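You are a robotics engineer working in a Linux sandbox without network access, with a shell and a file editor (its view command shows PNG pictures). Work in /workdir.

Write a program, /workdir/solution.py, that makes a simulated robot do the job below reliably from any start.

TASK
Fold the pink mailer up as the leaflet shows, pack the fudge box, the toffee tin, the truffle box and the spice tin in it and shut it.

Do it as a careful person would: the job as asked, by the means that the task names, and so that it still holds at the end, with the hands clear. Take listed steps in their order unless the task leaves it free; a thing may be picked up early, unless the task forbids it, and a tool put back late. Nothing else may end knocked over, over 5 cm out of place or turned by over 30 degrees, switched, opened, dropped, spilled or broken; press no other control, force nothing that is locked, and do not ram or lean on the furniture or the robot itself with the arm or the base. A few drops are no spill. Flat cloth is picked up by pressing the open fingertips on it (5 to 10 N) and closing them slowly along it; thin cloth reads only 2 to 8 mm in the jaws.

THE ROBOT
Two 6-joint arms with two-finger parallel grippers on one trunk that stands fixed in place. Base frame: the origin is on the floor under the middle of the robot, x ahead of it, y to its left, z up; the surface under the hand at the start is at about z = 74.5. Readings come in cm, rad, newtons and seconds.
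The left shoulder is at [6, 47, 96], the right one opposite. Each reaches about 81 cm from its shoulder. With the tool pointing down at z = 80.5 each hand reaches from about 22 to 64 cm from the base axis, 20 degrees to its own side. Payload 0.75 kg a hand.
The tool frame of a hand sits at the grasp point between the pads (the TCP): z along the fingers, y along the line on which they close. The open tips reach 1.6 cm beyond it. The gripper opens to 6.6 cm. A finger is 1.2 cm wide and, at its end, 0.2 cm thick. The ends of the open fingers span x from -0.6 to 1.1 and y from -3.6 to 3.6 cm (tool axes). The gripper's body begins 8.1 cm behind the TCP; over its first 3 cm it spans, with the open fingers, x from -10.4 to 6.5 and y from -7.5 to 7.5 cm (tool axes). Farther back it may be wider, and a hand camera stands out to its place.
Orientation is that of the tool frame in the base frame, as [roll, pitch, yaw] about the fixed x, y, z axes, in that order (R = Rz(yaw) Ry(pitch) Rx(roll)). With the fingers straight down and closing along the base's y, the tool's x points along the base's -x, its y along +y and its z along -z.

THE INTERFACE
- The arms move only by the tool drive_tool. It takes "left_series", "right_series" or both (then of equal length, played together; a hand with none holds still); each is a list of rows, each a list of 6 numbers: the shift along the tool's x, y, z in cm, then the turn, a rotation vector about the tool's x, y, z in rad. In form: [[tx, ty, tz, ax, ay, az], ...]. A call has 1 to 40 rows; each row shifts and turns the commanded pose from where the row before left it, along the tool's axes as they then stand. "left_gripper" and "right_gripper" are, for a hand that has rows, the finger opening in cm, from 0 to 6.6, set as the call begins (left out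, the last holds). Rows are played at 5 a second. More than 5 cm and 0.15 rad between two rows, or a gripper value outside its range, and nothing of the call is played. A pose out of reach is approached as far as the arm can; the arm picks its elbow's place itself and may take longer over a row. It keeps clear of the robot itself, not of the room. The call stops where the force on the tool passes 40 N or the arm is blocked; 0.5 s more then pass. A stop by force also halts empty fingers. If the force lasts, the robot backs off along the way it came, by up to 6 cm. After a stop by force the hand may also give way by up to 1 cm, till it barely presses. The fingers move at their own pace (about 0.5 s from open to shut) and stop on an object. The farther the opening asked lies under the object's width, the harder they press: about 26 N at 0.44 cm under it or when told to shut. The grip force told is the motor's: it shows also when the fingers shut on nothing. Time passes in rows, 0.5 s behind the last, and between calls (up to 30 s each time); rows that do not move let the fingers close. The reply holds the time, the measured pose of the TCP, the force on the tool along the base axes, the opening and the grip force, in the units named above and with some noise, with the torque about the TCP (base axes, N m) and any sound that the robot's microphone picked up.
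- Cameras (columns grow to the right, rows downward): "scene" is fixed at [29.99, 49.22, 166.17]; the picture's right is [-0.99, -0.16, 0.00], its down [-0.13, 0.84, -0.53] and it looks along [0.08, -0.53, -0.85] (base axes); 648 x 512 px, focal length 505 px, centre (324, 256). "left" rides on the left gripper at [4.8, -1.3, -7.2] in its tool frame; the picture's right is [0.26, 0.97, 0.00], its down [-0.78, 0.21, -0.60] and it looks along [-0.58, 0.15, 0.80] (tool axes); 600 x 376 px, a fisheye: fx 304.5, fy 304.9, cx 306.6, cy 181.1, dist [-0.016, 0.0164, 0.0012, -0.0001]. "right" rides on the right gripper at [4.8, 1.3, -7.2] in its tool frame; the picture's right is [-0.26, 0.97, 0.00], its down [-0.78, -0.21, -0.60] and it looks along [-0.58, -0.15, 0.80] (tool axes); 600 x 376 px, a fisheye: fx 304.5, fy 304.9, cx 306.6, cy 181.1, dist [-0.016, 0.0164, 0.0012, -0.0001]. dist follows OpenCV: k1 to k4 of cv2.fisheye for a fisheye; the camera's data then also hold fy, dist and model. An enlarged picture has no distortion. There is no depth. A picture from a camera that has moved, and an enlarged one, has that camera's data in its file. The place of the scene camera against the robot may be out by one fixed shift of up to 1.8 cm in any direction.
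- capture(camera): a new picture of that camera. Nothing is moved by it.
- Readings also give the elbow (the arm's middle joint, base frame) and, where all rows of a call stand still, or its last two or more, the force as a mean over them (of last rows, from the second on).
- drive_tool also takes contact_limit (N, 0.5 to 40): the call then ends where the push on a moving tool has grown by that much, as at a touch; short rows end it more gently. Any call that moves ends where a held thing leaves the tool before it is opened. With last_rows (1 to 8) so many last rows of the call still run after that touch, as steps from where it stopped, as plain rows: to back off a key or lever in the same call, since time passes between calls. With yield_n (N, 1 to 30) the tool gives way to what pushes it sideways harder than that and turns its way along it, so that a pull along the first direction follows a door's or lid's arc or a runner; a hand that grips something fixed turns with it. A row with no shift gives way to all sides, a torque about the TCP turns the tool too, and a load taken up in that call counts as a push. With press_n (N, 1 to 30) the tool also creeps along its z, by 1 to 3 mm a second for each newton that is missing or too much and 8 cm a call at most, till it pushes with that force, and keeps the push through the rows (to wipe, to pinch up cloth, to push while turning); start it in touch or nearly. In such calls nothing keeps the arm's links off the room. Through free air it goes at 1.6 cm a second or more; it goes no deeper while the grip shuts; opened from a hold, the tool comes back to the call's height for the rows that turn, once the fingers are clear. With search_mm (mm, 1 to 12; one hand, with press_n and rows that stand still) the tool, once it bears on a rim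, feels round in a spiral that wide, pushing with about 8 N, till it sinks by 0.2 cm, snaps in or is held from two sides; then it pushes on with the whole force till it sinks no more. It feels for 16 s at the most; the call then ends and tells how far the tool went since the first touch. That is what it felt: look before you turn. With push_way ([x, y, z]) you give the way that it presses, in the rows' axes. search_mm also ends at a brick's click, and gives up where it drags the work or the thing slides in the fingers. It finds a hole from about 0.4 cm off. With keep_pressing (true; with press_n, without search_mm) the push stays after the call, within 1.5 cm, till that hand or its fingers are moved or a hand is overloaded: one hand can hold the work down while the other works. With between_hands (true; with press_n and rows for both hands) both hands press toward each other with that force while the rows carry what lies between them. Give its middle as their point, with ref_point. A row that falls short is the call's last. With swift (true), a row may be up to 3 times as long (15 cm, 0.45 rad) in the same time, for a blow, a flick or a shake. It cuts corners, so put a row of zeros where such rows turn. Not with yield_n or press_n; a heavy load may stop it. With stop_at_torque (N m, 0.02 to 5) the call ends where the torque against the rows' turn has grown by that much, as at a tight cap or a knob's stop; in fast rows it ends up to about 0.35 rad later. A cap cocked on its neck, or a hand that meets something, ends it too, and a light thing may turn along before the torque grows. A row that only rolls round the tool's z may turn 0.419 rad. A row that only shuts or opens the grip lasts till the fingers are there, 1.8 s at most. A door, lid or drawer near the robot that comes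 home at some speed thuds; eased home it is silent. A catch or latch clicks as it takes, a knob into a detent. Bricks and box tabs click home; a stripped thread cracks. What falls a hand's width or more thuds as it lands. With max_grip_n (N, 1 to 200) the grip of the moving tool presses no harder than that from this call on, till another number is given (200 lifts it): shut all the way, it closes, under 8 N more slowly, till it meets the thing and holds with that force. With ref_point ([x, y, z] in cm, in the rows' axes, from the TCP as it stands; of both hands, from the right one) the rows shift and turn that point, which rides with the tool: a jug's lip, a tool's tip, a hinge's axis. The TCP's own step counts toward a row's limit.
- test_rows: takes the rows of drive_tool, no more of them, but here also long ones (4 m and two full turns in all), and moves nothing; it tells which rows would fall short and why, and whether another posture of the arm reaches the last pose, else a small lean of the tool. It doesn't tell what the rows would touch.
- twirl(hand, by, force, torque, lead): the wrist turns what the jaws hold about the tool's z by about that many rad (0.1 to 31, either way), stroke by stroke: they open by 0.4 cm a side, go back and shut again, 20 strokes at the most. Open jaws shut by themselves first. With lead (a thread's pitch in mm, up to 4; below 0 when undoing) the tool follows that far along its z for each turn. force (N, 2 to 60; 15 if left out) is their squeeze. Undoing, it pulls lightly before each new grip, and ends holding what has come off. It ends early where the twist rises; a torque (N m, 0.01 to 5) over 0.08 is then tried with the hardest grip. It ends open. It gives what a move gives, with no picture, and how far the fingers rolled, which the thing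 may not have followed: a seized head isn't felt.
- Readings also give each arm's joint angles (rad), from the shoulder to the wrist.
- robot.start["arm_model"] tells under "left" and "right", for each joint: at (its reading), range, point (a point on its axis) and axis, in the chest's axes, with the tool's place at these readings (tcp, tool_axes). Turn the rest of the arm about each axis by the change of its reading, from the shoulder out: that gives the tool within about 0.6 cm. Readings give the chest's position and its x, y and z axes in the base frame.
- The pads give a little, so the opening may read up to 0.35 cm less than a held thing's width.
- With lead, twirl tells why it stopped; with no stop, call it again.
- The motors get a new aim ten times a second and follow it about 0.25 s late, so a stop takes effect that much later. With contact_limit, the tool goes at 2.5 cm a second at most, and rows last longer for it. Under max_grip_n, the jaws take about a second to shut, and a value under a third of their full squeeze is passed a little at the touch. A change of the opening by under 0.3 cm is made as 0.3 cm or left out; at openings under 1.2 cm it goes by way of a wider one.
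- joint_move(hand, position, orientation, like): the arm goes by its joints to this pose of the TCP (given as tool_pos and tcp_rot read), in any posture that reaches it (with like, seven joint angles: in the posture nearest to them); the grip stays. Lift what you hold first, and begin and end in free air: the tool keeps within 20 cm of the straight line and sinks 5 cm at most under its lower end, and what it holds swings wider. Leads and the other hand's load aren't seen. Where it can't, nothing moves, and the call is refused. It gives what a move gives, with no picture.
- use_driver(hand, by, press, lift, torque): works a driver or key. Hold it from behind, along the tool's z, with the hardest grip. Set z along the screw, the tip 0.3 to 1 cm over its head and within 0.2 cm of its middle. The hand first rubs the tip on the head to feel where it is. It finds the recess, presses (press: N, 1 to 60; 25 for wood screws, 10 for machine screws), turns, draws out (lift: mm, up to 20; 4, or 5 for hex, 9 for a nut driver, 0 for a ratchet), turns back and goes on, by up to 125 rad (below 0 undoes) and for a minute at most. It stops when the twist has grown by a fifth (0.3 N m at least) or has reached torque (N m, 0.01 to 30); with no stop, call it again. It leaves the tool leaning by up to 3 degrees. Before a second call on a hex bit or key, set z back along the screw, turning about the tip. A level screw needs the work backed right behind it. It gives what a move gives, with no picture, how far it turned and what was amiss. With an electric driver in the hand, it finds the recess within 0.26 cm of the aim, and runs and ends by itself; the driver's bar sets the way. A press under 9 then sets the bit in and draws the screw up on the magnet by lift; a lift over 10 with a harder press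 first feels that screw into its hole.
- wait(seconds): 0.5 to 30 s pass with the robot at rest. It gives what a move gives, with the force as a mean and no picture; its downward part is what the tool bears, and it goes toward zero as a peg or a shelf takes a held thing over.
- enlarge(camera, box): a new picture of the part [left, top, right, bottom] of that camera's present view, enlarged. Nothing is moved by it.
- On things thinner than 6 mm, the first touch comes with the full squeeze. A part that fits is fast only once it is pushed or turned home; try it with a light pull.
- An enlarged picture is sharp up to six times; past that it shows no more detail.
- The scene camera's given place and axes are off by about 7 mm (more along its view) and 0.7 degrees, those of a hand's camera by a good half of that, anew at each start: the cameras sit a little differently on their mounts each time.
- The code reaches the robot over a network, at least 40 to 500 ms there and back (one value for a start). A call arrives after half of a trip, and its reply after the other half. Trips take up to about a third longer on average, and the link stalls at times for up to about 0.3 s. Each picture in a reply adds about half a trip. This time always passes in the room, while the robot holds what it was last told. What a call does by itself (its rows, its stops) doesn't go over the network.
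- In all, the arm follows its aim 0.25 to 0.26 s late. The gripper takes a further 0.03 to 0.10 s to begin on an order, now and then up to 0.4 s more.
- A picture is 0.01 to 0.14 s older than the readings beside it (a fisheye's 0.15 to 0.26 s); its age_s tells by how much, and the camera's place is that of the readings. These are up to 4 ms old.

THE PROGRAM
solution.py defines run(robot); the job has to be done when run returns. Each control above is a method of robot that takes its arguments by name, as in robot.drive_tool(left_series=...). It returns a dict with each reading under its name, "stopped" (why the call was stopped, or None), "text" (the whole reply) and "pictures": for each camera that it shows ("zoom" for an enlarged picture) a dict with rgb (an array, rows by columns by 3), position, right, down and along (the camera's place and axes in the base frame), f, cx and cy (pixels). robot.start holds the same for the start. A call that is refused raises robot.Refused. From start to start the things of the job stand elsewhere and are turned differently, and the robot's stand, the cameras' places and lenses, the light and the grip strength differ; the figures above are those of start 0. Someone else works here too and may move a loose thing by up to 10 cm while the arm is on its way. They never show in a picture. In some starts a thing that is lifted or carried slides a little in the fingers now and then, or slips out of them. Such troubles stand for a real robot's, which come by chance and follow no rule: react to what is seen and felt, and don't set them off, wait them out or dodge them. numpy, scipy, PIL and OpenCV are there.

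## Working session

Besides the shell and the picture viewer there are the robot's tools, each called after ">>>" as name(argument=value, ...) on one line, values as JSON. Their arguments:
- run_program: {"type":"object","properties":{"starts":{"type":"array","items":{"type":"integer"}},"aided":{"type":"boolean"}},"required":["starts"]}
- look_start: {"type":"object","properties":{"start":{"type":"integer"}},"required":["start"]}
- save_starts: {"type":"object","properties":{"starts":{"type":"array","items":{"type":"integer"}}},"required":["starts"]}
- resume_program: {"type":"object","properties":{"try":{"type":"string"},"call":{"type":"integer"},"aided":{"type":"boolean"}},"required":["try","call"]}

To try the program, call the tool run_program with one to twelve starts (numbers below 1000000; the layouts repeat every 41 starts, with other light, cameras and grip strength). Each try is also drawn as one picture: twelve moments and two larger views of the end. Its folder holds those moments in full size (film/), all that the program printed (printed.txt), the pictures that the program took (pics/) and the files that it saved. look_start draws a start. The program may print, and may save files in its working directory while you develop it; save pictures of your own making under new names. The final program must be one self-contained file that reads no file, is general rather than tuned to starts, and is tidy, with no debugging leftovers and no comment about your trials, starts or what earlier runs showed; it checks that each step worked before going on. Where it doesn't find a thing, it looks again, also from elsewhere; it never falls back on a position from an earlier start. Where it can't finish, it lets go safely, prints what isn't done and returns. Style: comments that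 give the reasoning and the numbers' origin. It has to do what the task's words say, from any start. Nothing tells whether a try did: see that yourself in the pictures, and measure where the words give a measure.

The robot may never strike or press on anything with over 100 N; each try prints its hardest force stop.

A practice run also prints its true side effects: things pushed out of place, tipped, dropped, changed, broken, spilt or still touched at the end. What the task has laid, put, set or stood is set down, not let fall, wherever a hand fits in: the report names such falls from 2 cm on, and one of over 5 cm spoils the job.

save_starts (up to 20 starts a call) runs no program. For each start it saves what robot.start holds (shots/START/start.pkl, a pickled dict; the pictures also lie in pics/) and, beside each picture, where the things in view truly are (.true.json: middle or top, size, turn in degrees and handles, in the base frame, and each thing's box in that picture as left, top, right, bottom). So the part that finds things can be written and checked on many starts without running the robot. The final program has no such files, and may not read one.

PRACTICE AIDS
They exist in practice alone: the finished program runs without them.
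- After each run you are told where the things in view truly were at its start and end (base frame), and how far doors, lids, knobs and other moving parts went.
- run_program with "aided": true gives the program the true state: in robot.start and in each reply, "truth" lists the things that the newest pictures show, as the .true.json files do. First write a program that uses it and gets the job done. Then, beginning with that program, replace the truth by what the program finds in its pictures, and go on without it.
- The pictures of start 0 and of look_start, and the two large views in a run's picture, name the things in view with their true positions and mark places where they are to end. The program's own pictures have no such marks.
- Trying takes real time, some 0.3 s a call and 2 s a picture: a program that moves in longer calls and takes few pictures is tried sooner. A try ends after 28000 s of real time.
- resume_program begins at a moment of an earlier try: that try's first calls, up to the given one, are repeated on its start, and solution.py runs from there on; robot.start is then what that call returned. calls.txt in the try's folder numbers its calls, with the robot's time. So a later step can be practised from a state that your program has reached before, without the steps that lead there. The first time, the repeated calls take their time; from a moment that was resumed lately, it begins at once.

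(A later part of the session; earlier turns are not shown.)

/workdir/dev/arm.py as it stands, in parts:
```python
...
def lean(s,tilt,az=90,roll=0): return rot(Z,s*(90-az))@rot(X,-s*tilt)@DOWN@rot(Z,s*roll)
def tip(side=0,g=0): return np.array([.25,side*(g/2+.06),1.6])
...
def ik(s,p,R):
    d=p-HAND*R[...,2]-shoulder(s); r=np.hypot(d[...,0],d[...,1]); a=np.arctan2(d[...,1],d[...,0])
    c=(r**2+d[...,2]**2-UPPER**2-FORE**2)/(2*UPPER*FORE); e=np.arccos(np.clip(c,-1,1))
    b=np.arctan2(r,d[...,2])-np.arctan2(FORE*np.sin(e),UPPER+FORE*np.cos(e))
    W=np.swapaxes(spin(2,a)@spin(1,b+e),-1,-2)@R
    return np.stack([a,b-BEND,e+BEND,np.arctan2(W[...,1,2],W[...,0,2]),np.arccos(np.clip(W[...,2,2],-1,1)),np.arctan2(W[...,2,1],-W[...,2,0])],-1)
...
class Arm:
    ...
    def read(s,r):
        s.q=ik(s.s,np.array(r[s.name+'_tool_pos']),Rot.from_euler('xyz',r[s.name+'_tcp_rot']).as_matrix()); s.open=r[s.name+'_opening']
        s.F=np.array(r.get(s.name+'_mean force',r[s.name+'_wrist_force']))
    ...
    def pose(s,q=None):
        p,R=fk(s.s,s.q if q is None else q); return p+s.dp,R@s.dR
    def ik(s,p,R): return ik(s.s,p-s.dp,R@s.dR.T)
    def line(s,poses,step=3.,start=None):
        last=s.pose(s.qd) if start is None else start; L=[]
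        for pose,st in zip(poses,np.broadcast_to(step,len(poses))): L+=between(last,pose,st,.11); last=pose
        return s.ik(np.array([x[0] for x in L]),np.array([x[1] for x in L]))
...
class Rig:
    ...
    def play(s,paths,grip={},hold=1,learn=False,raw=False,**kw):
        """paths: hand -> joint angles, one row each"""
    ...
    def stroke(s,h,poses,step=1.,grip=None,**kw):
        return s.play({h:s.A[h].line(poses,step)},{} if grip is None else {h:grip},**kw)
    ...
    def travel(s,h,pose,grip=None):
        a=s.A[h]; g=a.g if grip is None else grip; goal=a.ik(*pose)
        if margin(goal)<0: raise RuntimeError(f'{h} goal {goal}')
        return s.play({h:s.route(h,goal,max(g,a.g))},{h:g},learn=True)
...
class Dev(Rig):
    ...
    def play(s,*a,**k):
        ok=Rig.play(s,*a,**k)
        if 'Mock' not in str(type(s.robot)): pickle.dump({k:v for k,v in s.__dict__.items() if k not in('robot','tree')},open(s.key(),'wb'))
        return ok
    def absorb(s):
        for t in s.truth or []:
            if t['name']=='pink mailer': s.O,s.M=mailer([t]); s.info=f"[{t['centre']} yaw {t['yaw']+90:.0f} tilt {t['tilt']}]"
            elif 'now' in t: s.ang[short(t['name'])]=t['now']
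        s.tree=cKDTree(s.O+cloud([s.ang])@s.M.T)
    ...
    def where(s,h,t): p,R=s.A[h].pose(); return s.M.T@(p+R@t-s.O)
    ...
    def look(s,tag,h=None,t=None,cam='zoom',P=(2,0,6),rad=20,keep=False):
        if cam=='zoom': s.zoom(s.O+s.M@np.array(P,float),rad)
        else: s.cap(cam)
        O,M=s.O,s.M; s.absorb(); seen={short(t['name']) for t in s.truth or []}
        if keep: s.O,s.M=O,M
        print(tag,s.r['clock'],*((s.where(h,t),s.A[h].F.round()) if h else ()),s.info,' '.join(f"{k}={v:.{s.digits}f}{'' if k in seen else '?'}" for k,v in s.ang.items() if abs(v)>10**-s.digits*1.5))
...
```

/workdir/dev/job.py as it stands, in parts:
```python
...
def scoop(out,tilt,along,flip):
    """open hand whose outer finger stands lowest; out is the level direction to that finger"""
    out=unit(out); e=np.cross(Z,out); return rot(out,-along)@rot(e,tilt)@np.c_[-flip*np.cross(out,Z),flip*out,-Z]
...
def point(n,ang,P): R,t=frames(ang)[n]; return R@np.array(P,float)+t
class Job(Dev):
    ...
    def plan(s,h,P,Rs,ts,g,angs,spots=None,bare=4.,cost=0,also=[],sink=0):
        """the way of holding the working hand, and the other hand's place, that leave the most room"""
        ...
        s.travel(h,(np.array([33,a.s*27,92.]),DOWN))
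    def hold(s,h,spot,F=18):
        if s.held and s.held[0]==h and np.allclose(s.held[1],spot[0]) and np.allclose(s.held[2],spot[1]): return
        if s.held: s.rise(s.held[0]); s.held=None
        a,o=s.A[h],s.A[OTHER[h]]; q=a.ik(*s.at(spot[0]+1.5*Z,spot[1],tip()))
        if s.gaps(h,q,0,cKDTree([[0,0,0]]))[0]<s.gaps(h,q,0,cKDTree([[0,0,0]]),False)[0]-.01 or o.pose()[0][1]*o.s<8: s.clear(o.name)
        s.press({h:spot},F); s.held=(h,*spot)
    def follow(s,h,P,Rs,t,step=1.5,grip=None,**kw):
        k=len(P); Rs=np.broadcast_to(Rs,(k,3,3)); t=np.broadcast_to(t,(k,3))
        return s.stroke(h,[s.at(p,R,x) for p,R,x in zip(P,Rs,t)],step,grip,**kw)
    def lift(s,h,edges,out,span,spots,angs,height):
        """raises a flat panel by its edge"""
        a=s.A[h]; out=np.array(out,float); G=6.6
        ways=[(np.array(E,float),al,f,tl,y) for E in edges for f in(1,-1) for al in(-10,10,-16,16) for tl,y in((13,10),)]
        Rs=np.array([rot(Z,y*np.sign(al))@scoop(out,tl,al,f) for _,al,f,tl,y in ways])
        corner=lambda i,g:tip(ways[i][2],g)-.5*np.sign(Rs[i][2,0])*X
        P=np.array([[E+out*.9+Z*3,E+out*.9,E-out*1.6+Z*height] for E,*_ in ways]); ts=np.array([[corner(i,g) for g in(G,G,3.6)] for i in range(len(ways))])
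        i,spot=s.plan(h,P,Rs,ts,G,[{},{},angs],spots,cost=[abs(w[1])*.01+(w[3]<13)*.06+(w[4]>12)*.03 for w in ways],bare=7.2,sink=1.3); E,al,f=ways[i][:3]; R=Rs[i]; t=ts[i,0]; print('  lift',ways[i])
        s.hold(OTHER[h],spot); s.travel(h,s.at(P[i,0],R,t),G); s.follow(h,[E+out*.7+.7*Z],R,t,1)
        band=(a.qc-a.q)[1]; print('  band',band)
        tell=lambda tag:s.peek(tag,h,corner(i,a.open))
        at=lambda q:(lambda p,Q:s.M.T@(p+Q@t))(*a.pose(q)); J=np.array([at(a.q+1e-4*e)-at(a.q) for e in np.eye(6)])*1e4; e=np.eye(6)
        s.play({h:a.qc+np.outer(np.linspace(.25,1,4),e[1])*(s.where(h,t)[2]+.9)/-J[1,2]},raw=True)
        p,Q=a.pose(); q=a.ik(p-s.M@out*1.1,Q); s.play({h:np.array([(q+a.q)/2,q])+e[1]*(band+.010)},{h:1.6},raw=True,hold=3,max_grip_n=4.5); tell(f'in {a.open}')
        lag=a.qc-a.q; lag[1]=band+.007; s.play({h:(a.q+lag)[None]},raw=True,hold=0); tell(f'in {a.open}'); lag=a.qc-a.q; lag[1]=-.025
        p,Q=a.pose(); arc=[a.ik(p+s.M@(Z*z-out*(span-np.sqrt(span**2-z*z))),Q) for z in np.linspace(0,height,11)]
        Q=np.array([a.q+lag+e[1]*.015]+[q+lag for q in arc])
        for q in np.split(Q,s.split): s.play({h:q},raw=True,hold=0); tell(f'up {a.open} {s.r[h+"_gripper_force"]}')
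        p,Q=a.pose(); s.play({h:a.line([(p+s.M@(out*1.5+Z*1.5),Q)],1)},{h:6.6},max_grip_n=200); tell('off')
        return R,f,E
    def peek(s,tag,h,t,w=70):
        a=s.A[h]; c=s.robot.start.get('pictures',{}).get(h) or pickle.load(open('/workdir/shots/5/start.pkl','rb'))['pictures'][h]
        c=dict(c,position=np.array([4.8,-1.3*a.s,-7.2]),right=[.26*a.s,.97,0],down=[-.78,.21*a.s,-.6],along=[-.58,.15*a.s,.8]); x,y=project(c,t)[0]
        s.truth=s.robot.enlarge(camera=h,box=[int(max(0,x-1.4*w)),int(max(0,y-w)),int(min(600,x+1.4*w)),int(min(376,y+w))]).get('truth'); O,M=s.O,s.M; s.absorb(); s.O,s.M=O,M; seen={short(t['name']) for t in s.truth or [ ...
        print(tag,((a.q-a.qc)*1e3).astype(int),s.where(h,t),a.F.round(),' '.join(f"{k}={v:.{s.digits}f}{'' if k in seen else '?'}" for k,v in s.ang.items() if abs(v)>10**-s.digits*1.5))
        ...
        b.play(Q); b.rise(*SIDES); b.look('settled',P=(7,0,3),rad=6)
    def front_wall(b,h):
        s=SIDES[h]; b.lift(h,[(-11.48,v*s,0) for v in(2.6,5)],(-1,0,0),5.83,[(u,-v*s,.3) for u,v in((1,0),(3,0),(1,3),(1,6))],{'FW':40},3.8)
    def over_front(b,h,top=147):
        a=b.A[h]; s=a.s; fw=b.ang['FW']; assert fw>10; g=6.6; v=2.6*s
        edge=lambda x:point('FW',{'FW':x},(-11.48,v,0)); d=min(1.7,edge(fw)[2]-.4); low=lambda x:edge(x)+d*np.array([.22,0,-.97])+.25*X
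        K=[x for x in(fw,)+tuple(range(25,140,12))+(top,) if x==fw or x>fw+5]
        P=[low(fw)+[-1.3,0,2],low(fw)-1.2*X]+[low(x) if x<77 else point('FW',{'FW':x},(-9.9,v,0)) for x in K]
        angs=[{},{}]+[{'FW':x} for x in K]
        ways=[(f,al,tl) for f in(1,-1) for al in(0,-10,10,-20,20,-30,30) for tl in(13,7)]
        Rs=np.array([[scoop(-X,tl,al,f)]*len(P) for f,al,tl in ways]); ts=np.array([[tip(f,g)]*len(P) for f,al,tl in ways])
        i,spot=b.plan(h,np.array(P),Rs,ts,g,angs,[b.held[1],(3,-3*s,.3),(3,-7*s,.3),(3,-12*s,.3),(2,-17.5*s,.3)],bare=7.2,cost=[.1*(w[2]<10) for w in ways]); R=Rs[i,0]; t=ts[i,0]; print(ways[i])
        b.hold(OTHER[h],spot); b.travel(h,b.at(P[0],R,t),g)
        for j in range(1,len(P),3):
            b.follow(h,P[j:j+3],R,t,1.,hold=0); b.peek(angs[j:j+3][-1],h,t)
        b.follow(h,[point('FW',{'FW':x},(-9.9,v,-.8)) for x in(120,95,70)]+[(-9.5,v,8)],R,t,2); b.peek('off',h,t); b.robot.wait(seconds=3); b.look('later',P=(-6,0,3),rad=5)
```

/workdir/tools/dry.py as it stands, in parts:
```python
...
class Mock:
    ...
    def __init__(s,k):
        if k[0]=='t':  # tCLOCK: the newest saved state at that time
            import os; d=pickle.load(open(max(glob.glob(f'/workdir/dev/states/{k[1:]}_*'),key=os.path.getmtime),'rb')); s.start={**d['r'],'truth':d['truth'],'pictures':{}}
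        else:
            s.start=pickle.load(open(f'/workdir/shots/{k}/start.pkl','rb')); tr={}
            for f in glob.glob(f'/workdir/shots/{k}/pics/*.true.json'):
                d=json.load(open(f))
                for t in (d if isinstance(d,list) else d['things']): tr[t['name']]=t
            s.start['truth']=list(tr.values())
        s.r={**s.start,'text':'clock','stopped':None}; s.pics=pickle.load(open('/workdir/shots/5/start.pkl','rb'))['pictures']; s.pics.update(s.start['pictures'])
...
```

View /workdir/pics/a.png

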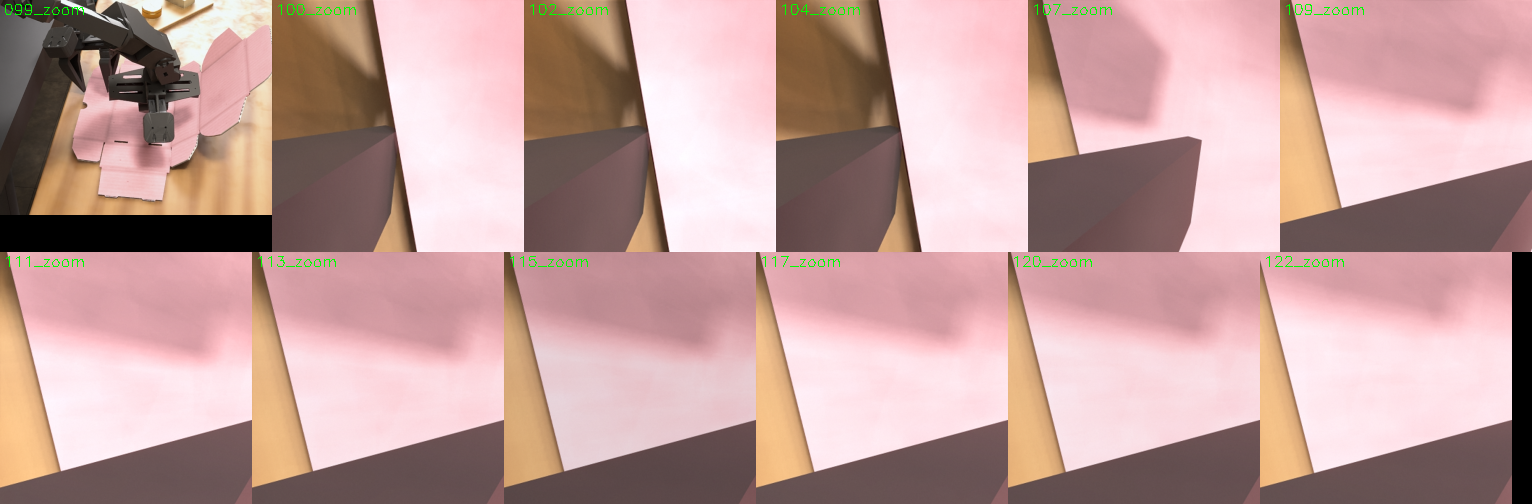

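```bash
cd /workdir; python3 - <<'E'
s=open('dev/job.py').read()
i=s.index("        s.hold(OTHER[h],spot); s.travel(h,s.at(P[i,0],R,t),G); s.follow"); j=s.index("    def peek")
s=s[:i]+'''        s.hold(OTHER[h],spot); s.edge(h,E,out,span,R,f,height)
    def edge(s,h,E,out,span,R,f,height,N=4.5,shift=1.1,quiet=False):
        a=s.A[h]; corner=lambda g:tip(f,g)-.5*np.sign(np.round(R[2,0],2))*X; t=corner(6.6)
        s.travel(h,s.at(E+out*.9+Z*3,R,t),6.6); s.follow(h,[E+out*.7+.7*Z],R,t,1); band=(a.qc-a.q)[1]
        tell=lambda tag:s.peek(f'{tag} {a.open}',h,corner(a.open))
        at=lambda q:(lambda p,Q:s.M.T@(p+Q@t))(*a.pose(q)); J=np.array([at(a.q+1e-4*e)-at(a.q) for e in np.eye(6)])*1e4; e=np.eye(6)
        s.play({h:a.qc+np.outer(np.linspace(.25,1,4),e[1])*(s.where(h,t)[2]+.9)/-J[1,2]},raw=True)
        p,Q=a.pose(); q=a.ik(p-s.M@out*shift,Q); s.play({h:np.array([(q+a.q)/2,q])+e[1]*(band+.010)},{h:1.6},raw=True,hold=3,max_grip_n=N)
        lag=a.qc-a.q; lag[1]=band+.007; s.play({h:(a.q+lag)[None]},raw=True,hold=0); tell('in'); lag=a.qc-a.q; lag[1]=-.025
        p,Q=a.pose(); arc=[a.ik(p+s.M@(Z*z-out*(span-np.sqrt(span**2-z*z))),Q) for z in np.linspace(0,height,int(height/.35)+1)]
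        Q=np.array([a.q+lag+e[1]*.015]+[q+lag for q in arc])
        for q in np.split(Q,s.split): s.play({h:q},raw=True,hold=0); tell('up')
        p,Q=a.pose(); s.play({h:a.line([(p+s.M@(out*1.5+Z*1.5),Q)],1)},{h:6.6},max_grip_n=200,hold=0)
        if not quiet: tell('off')
'''+s[j:]
open('dev/job.py','w').write(s)
E
cat > solution.py <<'E'
import sys; sys.path.insert(0,'/workdir/dev')
from job import *
def run(robot):
    b=Job(robot); b.ang.update(BW=0,LID=0,LWG=0); b.truth=None; b.absorb(); h='left'
    b.hold('right',(np.array([1,0,.3]),lean(-1,25,100,-90))); out=-X; E=np.array([-11.48,5,0])
    for tl,al,y,f,N,sh in((13,0,0,-1,4.5,1.1),(13,0,0,1,4.5,1.1),(13,-10,-10,-1,2.5,.7),(7,0,0,-1,4.5,1.1),(13,5,5,-1,4.5,1.1),(7,-10,-10,-1,4.5,1.1),(13,-10,-10,-1,8,1.1)):
        print(tl,al,y,f,N,sh); b.edge(h,E,out,5.83,rot(Z,y)@scoop(out,tl,al,f),f,1.5,N,sh,True)
E
tools/py tools/dry.py t108.4 | grep -E "dry|Err" | cut -c1-200
```

```text
dry ok 201.8
```

>>> resume_program(try="055_start5", call=57, aided=true)

```text
start 5: the program ran to its end; ended at 207 s after 67 calls; force stops 0; side effects: gift is still touched; picture: runs/060_start5/film.png
truly, at the start (base frame, cm): pink mailer middle [33.4, -2.4, 74.6], turned -93.0 degrees; fudge box middle [41.5, 40.4, 76.3], turned 143.0 degrees; pink mailer inside top [33.8, -2.4, 74.8], turned -93.0 degrees; toffee tin middle [35.6, 33.6, 76.3], turned 132.0 degrees; truffle box middle [34.4, -45.9, 76.3], turned 6.0 degrees; spice tin middle [34.0, -36.9, 76.3], turned -5.0 degrees; pink mailer left outer wall middle [34.2, 9.8, 74.6], turned to -0.0 degrees (shut 90.0, open 0.0); pink mailer left wall top middle [34.4, 13.1, 74.6], turned to 0.0 degrees (shut 90.0, open 0.0); pink mailer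 left inner wall middle [34.6, 16.2, 74.6], turned to 0.0 degrees (shut 90.0, open 0.0); pink mailer left front ear middle [25.7, 9.6, 74.6], turned to -0.0 degrees (shut 90.0, open 0.0); pink mailer left back ear middle [42.5, 8.6, 74.6], turned to 0.0 degrees (shut 90.0, open 0.0); pink mailer right inner wall middle [32.3, -21.0, 74.6], turned to 0.0 degrees (shut 90.0, open 0.0); pink mailer right wall top middle [32.5, -17.8, 74.6], turned to 0.0 degrees (shut 90.0, open 0.0); pink mailer front wall middle [24.9, -1.9, 74.6], turned to 0.0 degrees (shut 90.0, open 0.0); pink mailer back wall middle [42.0, -2.9, 74.6], turned to -0.0 degrees (shut 90.0, open 0.0); pink mailer right outer wall middle [32.7, -14.6, 74.6], turned to -0.0 degrees (shut 90.0, open 0.0)
truly, at the end (base frame, cm): pink mailer middle [37.5, -1.7, 74.6], turned -93.0 degrees; fudge box middle [41.5, 40.4, 76.3], turned 143.0 degrees; pink mailer inside top [37.9, -1.7, 74.8], turned -93.0 degrees; toffee tin middle [35.6, 33.6, 76.3], turned 132.0 degrees; truffle box middle [34.4, -45.9, 76.3], turned 6.0 degrees; spice tin middle [34.0, -36.9, 76.3], turned -5.0 degrees; pink mailer front wall middle [29.0, -1.3, 74.7], turned to 0.9 degrees (shut 90.0, open 0.0); pink mailer back wall middle [45.4, -2.1, 76.5], turned to 39.0 degrees (shut 90.0, open 0.0); pink mailer left front ear middle [29.7, 10.2, 74.7], turned to 0.0 degrees (shut 90.0, open 0.0); pink mailer right outer wall middle [36.9, -13.9, 74.7], turned to 0.1 degrees (shut 90.0, open 0.0); pink mailer right back ear middle [44.7, -13.5, 76.4], turned to 0.6 degrees (shut 90.0, open 0.0); pink mailer left outer wall middle [38.1, 10.6, 74.7], turned to 0.0 degrees (shut 90.0, open 0.0); pink mailer right front ear middle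 [28.6, -12.7, 74.7], turned to 1.1 degrees (shut 90.0, open 0.0); pink mailer lid middle [51.2, -2.3, 82.5], turned to 10.9 degrees (shut 90.0, open 0.0); pink mailer left back ear middle [45.9, 9.4, 76.4], turned to 0.0 degrees (shut 90.0, open 0.0); pink mailer right wall top middle [36.8, -17.1, 74.7], turned to -0.1 degrees (shut 90.0, open 0.0)
truly, parts that move: pink mailer left outer wall turns from 90 (shut) to 0 (open) degrees: -0 at the start, -0 to -0 on the way, 0 at the end; pink mailer left wall top turns from 90 (shut) to 0 (open) degrees: 0 at the start, -0.1 to 0 on the way, -0.1 at the end; pink mailer left inner wall turns from 90 (shut) to 0 (open) degrees: 0 at the start, 0 to 0.1 on the way, 0.1 at the end; pink mailer left front ear turns from 90 (shut) to 0 (open) degrees: -0 at the start, -0 to -0 on the way, 0 at the end; pink mailer left back ear turns from 90 (shut) to 0 (open) degrees: 0 at the start, 0 to 0 on the way, 0 at the end; pink mailer right inner wall turns from 90 (shut) to 0 (open) degrees: 0 at the start, 0 to 0.1 on the way, 0.1 at the end; pink mailer right wall top turns from 90 (shut) to 0 (open) degrees: 0 at the start, -0.1 to 0 on the way, -0.1 at the end; pink mailer front wall turns from 90 (shut) to 0 (open) degrees: 0 at the start, 0 to 10.5 on the way, 0.9 at the end
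13 0 0 -1 4.5 1.1
in 4.87 [-18 -19   7  -8   7   1] [-11.24   5.22   0.08] [-9.  3. 10.] BW=39 LID=11
up 3.6 [-2 25  1  7  3 -3] [-9.38  5.37  1.86] [-1.  2. -6.] BW=39 LID=11
13 0 0 1 4.5 1.1
in 5.25 [-16 -20   0  -7  10   6] [-11.2    5.27   0.06] [-10.   9.  10.] BW=39 LID=11
up 3.89 [-3 29 -3  4  9 -3] [-9.54  5.48  1.61] [ 0.  2. -7.] BW=39 LID=11
13 -10 -10 -1 2.5 0.7
in 6.06 [-14 -17   0   0  11  -4] [-11.87   5.17  -0.  ] [-10.  10.  11.] BW=39 LID=11
up 4.7 [-3 23  2  9  3 -8] [-10.4    5.23   1.7 ] [ 0. -2. -7.] BW=39 LID=11
7 0 0 -1 4.5 1.1
in 5.37 [-13 -15  -6  -8  17   2] [-11.18   5.21   0.05] [-6.  0. 11.] BW=39 LID=11
up 4.12 [-1 30 -2  6  3  2] [-9.64  5.51  1.27] [ 2. -2. -7.] BW=39 LID=11
13 5 5 -1 4.5 1.1
in 4.58 [-12 -18  -3 -10  12  11] [-10.88   5.28   0.09] [-4. -5. 14.] BW=39 LID=11
up 4.09 [-16  33   4 -10   1   0] [-10.69   5.42   1.03] [-6. -8. -8.] FW=10 BW=39 LID=11
7 -10 -10 -1 4.5 1.1
in 5.34 [-11 -19   0  -5  13  -2] [-11.24   5.18   0.  ] [-9.  8.  9.] BW=39 LID=11
up 3.68 [-1 24  2  6  1  0] [-9.55  5.22  1.57] [ 1. -0. -7.] BW=39 LID=11
13 -10 -10 -1 8 1.1
in 4.09 [-16 -18  -3  -5  17  -2] [-10.83   5.27  -0.03] [-10.   7.  12.] BW=39 LID=11
up 2.06 [-1 24  0  6  4 -2] [-8.82  5.42  1.62] [-1.  1. -8.] BW=39 LID=11
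```

```bash
cd /workdir; grep -n " 130\.\| 129\." runs/054_start5/calls.txt; python3 - <<'E'
s=open('dev/job.py').read()
i=s.index("    def front_wall"); j=s.index("    def over_front")
s=s[:i]+'''    def front_wall(b,h):
        a=b.A[h]; s=a.s; n='LR'[s<0]+'FE'; g=5; spots=[(1,-3*s,.3),(3,-3*s,.3),(3,-7*s,.3),(-3.5,-7*s,.3)]
        if b.ang[n]<15: b.lift(h,[(-8.3,14.23*s,0)],(0,s,0),5.23,spots,{n:40},3.2)
        B=(15,30,46); W=lambda x:point(n,{'FW':x,n:47},(-8.6,11.5*s,.15))
        P=np.array([(-8.6,18.5*s,2.5),(-8.6,17.6*s,.55),(-8.6,12.6*s,.55),W(0)]+[W(x) for x in B]); t=np.array([tip(s,g)]*3+[tip()]*4)
        angs=[{},{},{n:20},{n:45}]+[{'FW':x,n:45} for x in B]
        ys=(0,-10,10,-20,20,-30,30); Rs=np.array([[rot(Y,x)@lean(s,43,90,0)@rot(Y,y)@rot(Z,f) for x in(0,0,0,0)+B] for f in(0,) for y in ys])
        i,spot=b.plan(h,P,Rs,t,g,angs,[b.held[1]]+spots,bare=6,cost=np.abs(ys)*.01); R=Rs[i]
        b.hold(OTHER[h],spot); b.travel(h,b.at(P[0],R[0],t[0]),g)
        b.follow(h,P[1:3],R[1:3],t[1:3],1.); b.peek('under',h,t[0])
        b.follow(h,P[3:4],R[3:4],t[3:4],.7,grip=0); b.peek(f'pinch {a.open}',h,tip())
        b.follow(h,P[4:],R[4:],t[4:],1.); b.peek('up',h,tip())
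        b.follow(h,P[[5]],R[[5]],t[4],1.5); b.play({h:a.qd[None]},{h:3}); p,Q=a.pose(); b.stroke(h,[(p-6*Q[:,2],Q)],2); b.look('off',P=(-8,8*s,2),rad=6)
'''+s[j:]
s=s.replace("g=6.6; v=2.6*s\n","g=6.6; v=4.5*s\n").replace("[b.held[1],(3,-3*s,.3),(3,-7*s,.3),(3,-12*s,.3),(2,-17.5*s,.3)]","[(3,-3*s,.3),(3,-7*s,.3)]").replace("def hold(s,h,spot,F=18)","def hold(s,h,spot,F=25)")
open('dev/job.py','w').write(s)
E
cat > solution.py <<'E'
import sys; sys.path.insert(0,'/workdir/dev')
from job import *
def run(robot):
    b=Job(robot); b.ang.update(BW=39,LID=11,LWG=18,FW=14,LFE=25); b.truth=None; b.absorb()
    b.over_front('left')
E
ls dev/states | grep "^130\."; tools/py tools/dry.py t130.4 | grep -E "plan|dry|Err" | cut -c1-200
```

```text
72:72 130.6 s drive_tool
73:73 130.8 s enlarge
130.2_25.95_-2.37.pkl
130.5_26.83_-2.29.pkl
130.5_28.21_-4.95.pkl
130.6_30.2_-5.0.pkl
130.7_26.54_-2.44.pkl
130.7_28.72_-2.2.pkl
130.7_29.4_-18.97.pkl
130.7_53.87_-10.57.pkl
130.9_26.98_-2.34.pklTraceback (most recent call last):
  File "/workdir/tools/dry.py", line 28, in <module>
    import os; os.chdir('/tmp'); m=Mock(sys.argv[1]); runpy.run_path('/workdir/solution.py')['run'](m); print('dry ok',m.r['clock'])
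                                   ~~~~^^^^^^^^^^^^^
  File "/workdir/tools/dry.py", line 8, in __init__
    import os; d=pickle.load(open(max(glob.glob(f'/workdir/dev/states/{k[1:]}_*'),key=os.path.getmtime),'rb')); s.start={**d['r'],'truth':d['truth'],'pictures':{}}
                                  ~~~^^^^^^^^^^^^^^^^^^^^^^^^^^^^^^^^^^^^^^^^^^^^^^^^^^^^^^^^^^^^^^^^^^
ValueError: max() iterable argument is empty
```

```bash
cd /workdir; tools/py tools/dry.py t130.6 | grep -E "plan|dry|Err" | cut -c1-200
```

```text
  plan 17 [3.55 1.9  6.03] hold ((3, -7, 0.3), 13, 100, -90) [2.43 7.31 6.04] 2.8
dry ok 152.8
```

>>> resume_program(try="054_start5", call=72, aided=true)

```text
start 5: the program ran to its end; ended at 158 s after 20 calls; force stops 0; side effects: gift is still touched; picture: runs/061_start5/film.png
truly, at the start (base frame, cm): pink mailer middle [33.4, -2.4, 74.6], turned -93.0 degrees; fudge box middle [41.5, 40.4, 76.3], turned 143.0 degrees; pink mailer inside top [33.8, -2.4, 74.8], turned -93.0 degrees; toffee tin middle [35.6, 33.6, 76.3], turned 132.0 degrees; truffle box middle [34.4, -45.9, 76.3], turned 6.0 degrees; spice tin middle [34.0, -36.9, 76.3], turned -5.0 degrees; pink mailer left outer wall middle [34.2, 9.8, 74.6], turned to -0.0 degrees (shut 90.0, open 0.0); pink mailer left wall top middle [34.4, 13.1, 74.6], turned to 0.0 degrees (shut 90.0, open 0.0); pink mailer left inner wall middle [34.6, 16.2, 74.6], turned to 0.0 degrees (shut 90.0, open 0.0); pink mailer left front ear middle [25.7, 9.6, 74.6], turned to -0.0 degrees (shut 90.0, open 0.0); pink mailer left back ear middle [42.5, 8.6, 74.6], turned to 0.0 degrees (shut 90.0, open 0.0); pink mailer right inner wall middle [32.3, -21.0, 74.6], turned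 to 0.0 degrees (shut 90.0, open 0.0); pink mailer right wall top middle [32.5, -17.8, 74.6], turned to 0.0 degrees (shut 90.0, open 0.0); pink mailer front wall middle [24.9, -1.9, 74.6], turned to 0.0 degrees (shut 90.0, open 0.0); pink mailer back wall middle [42.0, -2.9, 74.6], turned to -0.0 degrees (shut 90.0, open 0.0); pink mailer right outer wall middle [32.7, -14.6, 74.6], turned to -0.0 degrees (shut 90.0, open 0.0)
truly, at the end (base frame, cm): pink mailer middle [36.5, -1.5, 74.6], turned -94.0 degrees; fudge box middle [41.5, 40.4, 76.3], turned 143.0 degrees; pink mailer inside top [36.9, -1.5, 74.8], turned -94.0 degrees; toffee tin middle [35.6, 33.6, 76.3], turned 132.0 degrees; truffle box middle [34.4, -45.9, 76.3], turned 6.0 degrees; spice tin middle [34.0, -36.9, 76.3], turned -5.0 degrees; pink mailer right outer wall middle [35.7, -13.7, 74.7], turned to 0.8 degrees (shut 90.0, open 0.0); pink mailer right back ear middle [43.5, -13.5, 76.4], turned to 0.6 degrees (shut 90.0, open 0.0); pink mailer front wall middle [29.3, -1.0, 77.0], turned to 56.5 degrees (shut 90.0, open 0.0); pink mailer right wall top middle [35.5, -17.0, 74.7], turned to 0.0 degrees (shut 90.0, open 0.0); pink mailer back wall middle [44.4, -2.0, 76.5], turned to 38.8 degrees (shut 90.0, open 0.0); pink mailer left front ear middle [30.9, 10.2, 77.5], turned to 22.8 degrees (shut 90.0, open 0.0); pink mailer right front ear middle [28.6, -12.5, 77.0], turned to 0.5 degrees (shut 90.0, open 0.0); pink mailer right inner wall middle [35.2, -20.1, 74.8], turned to 0.2 degrees (shut 90.0, open 0.0); pink mailer right lid wing middle [49.6, -12.7, 82.5], turned to 0.1 degrees (shut 90.0, open 0.0); pink mailer lid middle [50.2, -2.4, 82.5], turned to 11.0 degrees (shut 90.0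, open 0.0)
truly, parts that move: pink mailer left outer wall turns from 90 (shut) to 0 (open) degrees: -0 at the start, -6.7 to -0 on the way, -6.7 at the end; pink mailer left wall top turns from 90 (shut) to 0 (open) degrees: 0 at the start, 0 to 0 on the way, 0 at the end; pink mailer left inner wall turns from 90 (shut) to 0 (open) degrees: 0 at the start, 0 to 0.2 on the way, 0.2 at the end; pink mailer left front ear turns from 90 (shut) to 0 (open) degrees: -0 at the start, -0 to 48.2 on the way, 22.8 at the end; pink mailer left back ear turns from 90 (shut) to 0 (open) degrees: 0 at the start, 0 to 0 on the way, 0 at the end; pink mailer right inner wall turns from 90 (shut) to 0 (open) degrees: 0 at the start, 0 to 0.2 on the way, 0.2 at the end; pink mailer right wall top turns from 90 (shut) to 0 (open) degrees: 0 at the start, -0.2 to 0 on the way, 0 at the end; pink mailer front wall turns from 90 (shut) to 0 (open) degrees: 0 at the start, 0 to 108.9 on the way, 56.5 at the end
  plan 17 [3.55 1.9  6.03] hold ((3, -7, 0.3), 13, 100, -90) [2.43 7.31 6.04] 2.8
(-1, -10, 7)
{'FW': 25} [-8 33  0  5  2 -2] [-10.85   4.54   0.94] [ 1. -6. -8.] FW=18 BW=39 LID=11? LFE=25 LWG=18?
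{'FW': 61} [-17  31  13  -2   8   0] [-9.24  4.8   3.37] [-9.  6. -7.] FW=46 BW=39 LID=11? LFE=25 LWG=18?
{'FW': 97} [-15 -18   9  -3   3  -7] [-6.07  4.29  4.48] [-12.  14.   4.] FW=81 BW=39 LID=11? LFE=25 LWG=18?
{'FW': 133} [-29 -27  11 -16  20  -2] [-4.46  3.78  3.93] [-18.  15.  12.] FW=103 BW=39 LID=11? LOW=-4 LFE=25 LWG=18?
{'FW': 147} [-35 -38  14 -23  22  -1] [-4.13  3.5   3.64] [-23.  17.  18.] FW=109 BW=39 LID=11? LOW=-7 LFE=24 LWG=18? ROW=2
off [  0  29 -15   5   4  -1] [-9.36  4.72  7.53] [  7. -12.  -5.] FW=56 BW=39 LID=11 LOW=-7? LFE=23 LWG=18?
later 153.3 [[36.5, -1.5, 74.6] yaw -4 tilt 0] FW=56 BW=39 LID=11 LOW=-7? LFE=23 LWG=18?
```

```bash
cd /workdir
ls runs/033_start5; tail -3 runs/061_start5/calls.txt; cat runs/033_start5/solution.py 2>/dev/null | head -40; cat runs/033_start5/printed.txt | tail -14 | cut -c1-200
```

```text
calls.txt
film
film.png
pics
printed.txt
solution.py
90 153.6 s enlarge
91 157.4 s wait
92 157.6 s enlarge
import sys; sys.path.insert(0,'/workdir/dev')
from arm import *
def run(robot):
    b=Dev(robot); at=b.at; L,Rt=b.A['left'],b.A['right']; t=tip(0,0); b.ang['BW']=43; b.ang['LID']=9; b.truth=None; b.absorb()
    def look(tag,keep=True,P=(6,0,6)): b.look(f'{tag} R{Rt.F.round()}','left',t,P=P,rad=6,keep=keep)
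    b.rise('right')
    b.press({'left':((2,17.5,.3),DOWN),'right':((2,-17.5,.3),DOWN)},10); look('pressed',False)
    Q={}
    for h,a in b.A.items():
        p,R=a.pose(); Q[h]=loaded(a.s,a.ik(p+np.outer(np.linspace(0,1,6),[3.5,0,0]),R),-10*Z,t)
    b.play(Q); look('dragged',False); b.rise('left','right')
    b.press({'right':((2,-17.5,.3),lean(-1,30,100,0))},18); look('held',False)
    A=lambda bw,lid=0:{'BW':bw,'LID':lid}
    P=lambda bw,lid,u,w,v=5.5:b.on('LID',A(bw,lid),(u,v,w))
    Rs=lean(1,62,100,0)
    b.travel('left',at(P(38,9,21.5,-4.5,16),Rs,t),grip=0); b.stroke('left',[at(P(38,9,21.5,-4,5.5),Rs,t)],2)
    b.stroke('left',[at(P(a,l,21,-.5),Rs,t) for a,l in((43,12),(55,22),(70,24),(85,24),(100,22))],3); look('up')
    Rd=lean(1,40,100,0)
    for a,l,u in((115,20,19),(130,15,16),(145,5,12),(160,0,10.3),(172,0,10.3),(180,0,10.3)):
        b.stroke('left',[at(P(a,l,u,-.3,3),Rd,t)],1.5); look(a)
    b.stroke('left',[at(P(a,0,10.3,-.3),Rd,t) for a in (160,140,120,100,80,70)],1.5); look('back')
    p,R=L.pose(); b.stroke('left',[(p+[2,12,3],R)],3); look('off'); robot.wait(seconds=5); b.look('later',P=(5,0,4),rad=6)
pressed R[11. 10. -1.] 47.2 [ 1.91 17.72  0.29] [ 10. -14.  -0.] [[32.7, -2.1, 74.7] yaw 0 tilt 0] BW=43? LID=9?
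dragged R[-16. -10.  20.] 49.6 [ 1.98 17.71  0.29] [-17.  10.  20.] [[35.3, -2.2, 74.7] yaw 0 tilt 0] BW=43? LID=9?
held R[ 7.  5. 13.] 56.5 [ 1.89 17.37  3.81] [ 2. -1. -7.] [[35.4, -2.2, 74.7] yaw 0 tilt 0] BW=43? LID=9?
up R[ 8.  5. 16.] 65.2 [ 0.14  5.66 14.62] [12. -7. -5.] [[35.3, -2.2, 74.7] yaw 0 tilt 0] BW=43? LID=18
115 R[ 8.  6. 15.] 67.2 [-1.62  3.05 11.38] [-8. 11.  3.] [[35.3, -2.2, 74.7] yaw 0 tilt 0] BW=115 LID=18
130 R[ 8.  5. 15.] 69.0 [-1.38  3.04  7.81] [ 3. -2.  6.] [[35.3, -2.2, 74.7] yaw 0 tilt 0] BW=128 LID=18
145 R[ 8.  4. 15.] 70.8 [0.74 2.64 5.03] [-10.   8.  10.] [[35.3, -2.3, 74.7] yaw 0 tilt 0] BW=137 LID=17 LBE=-3 RBE=-3
160 R[ 6.  3. 16.] 72.4 [1.67 2.32 4.13] [-15.  15.  20.] [[35.3, -2.3, 74.6] yaw 0 tilt 0] BW=141 LID=12 LBE=-8 RBE=-8
172 R[ 8.  3. 15.] 73.8 [1.46 2.25 3.81] [ 0.  5. 26.] [[35.3, -2.3, 74.6] yaw 0 tilt 0] BW=145 LID=12 LBE=-17 RBE=-17
180 R[ 6.  3. 16.] 75.2 [1.34 2.23 3.6 ] [-5. 10. 28.] [[35.3, -2.3, 74.6] yaw 0 tilt 0] BW=148 LID=12 LBE=-25 RBE=-25
back R[ 6.  4. 17.] 78.7 [7.65 5.56 4.58] [-13.   9.   3.] [[35.3, -2.3, 74.7] yaw 0 tilt 0] BW=100 LID=12 LBE=-10 RBE=-10
off R[ 4.  2. 16.] 80.9 [ 9.42 17.58  7.69] [13. -6. -6.] [[35.3, -2.3, 74.7] yaw 0 tilt 0] BW=100? LID=12? LBE=-10 RBE=-10
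later 80.9 [[35.3, -2.3, 74.7] yaw 0 tilt 0] BW=100? LID=12? LBE=-10 RBE=-10
```

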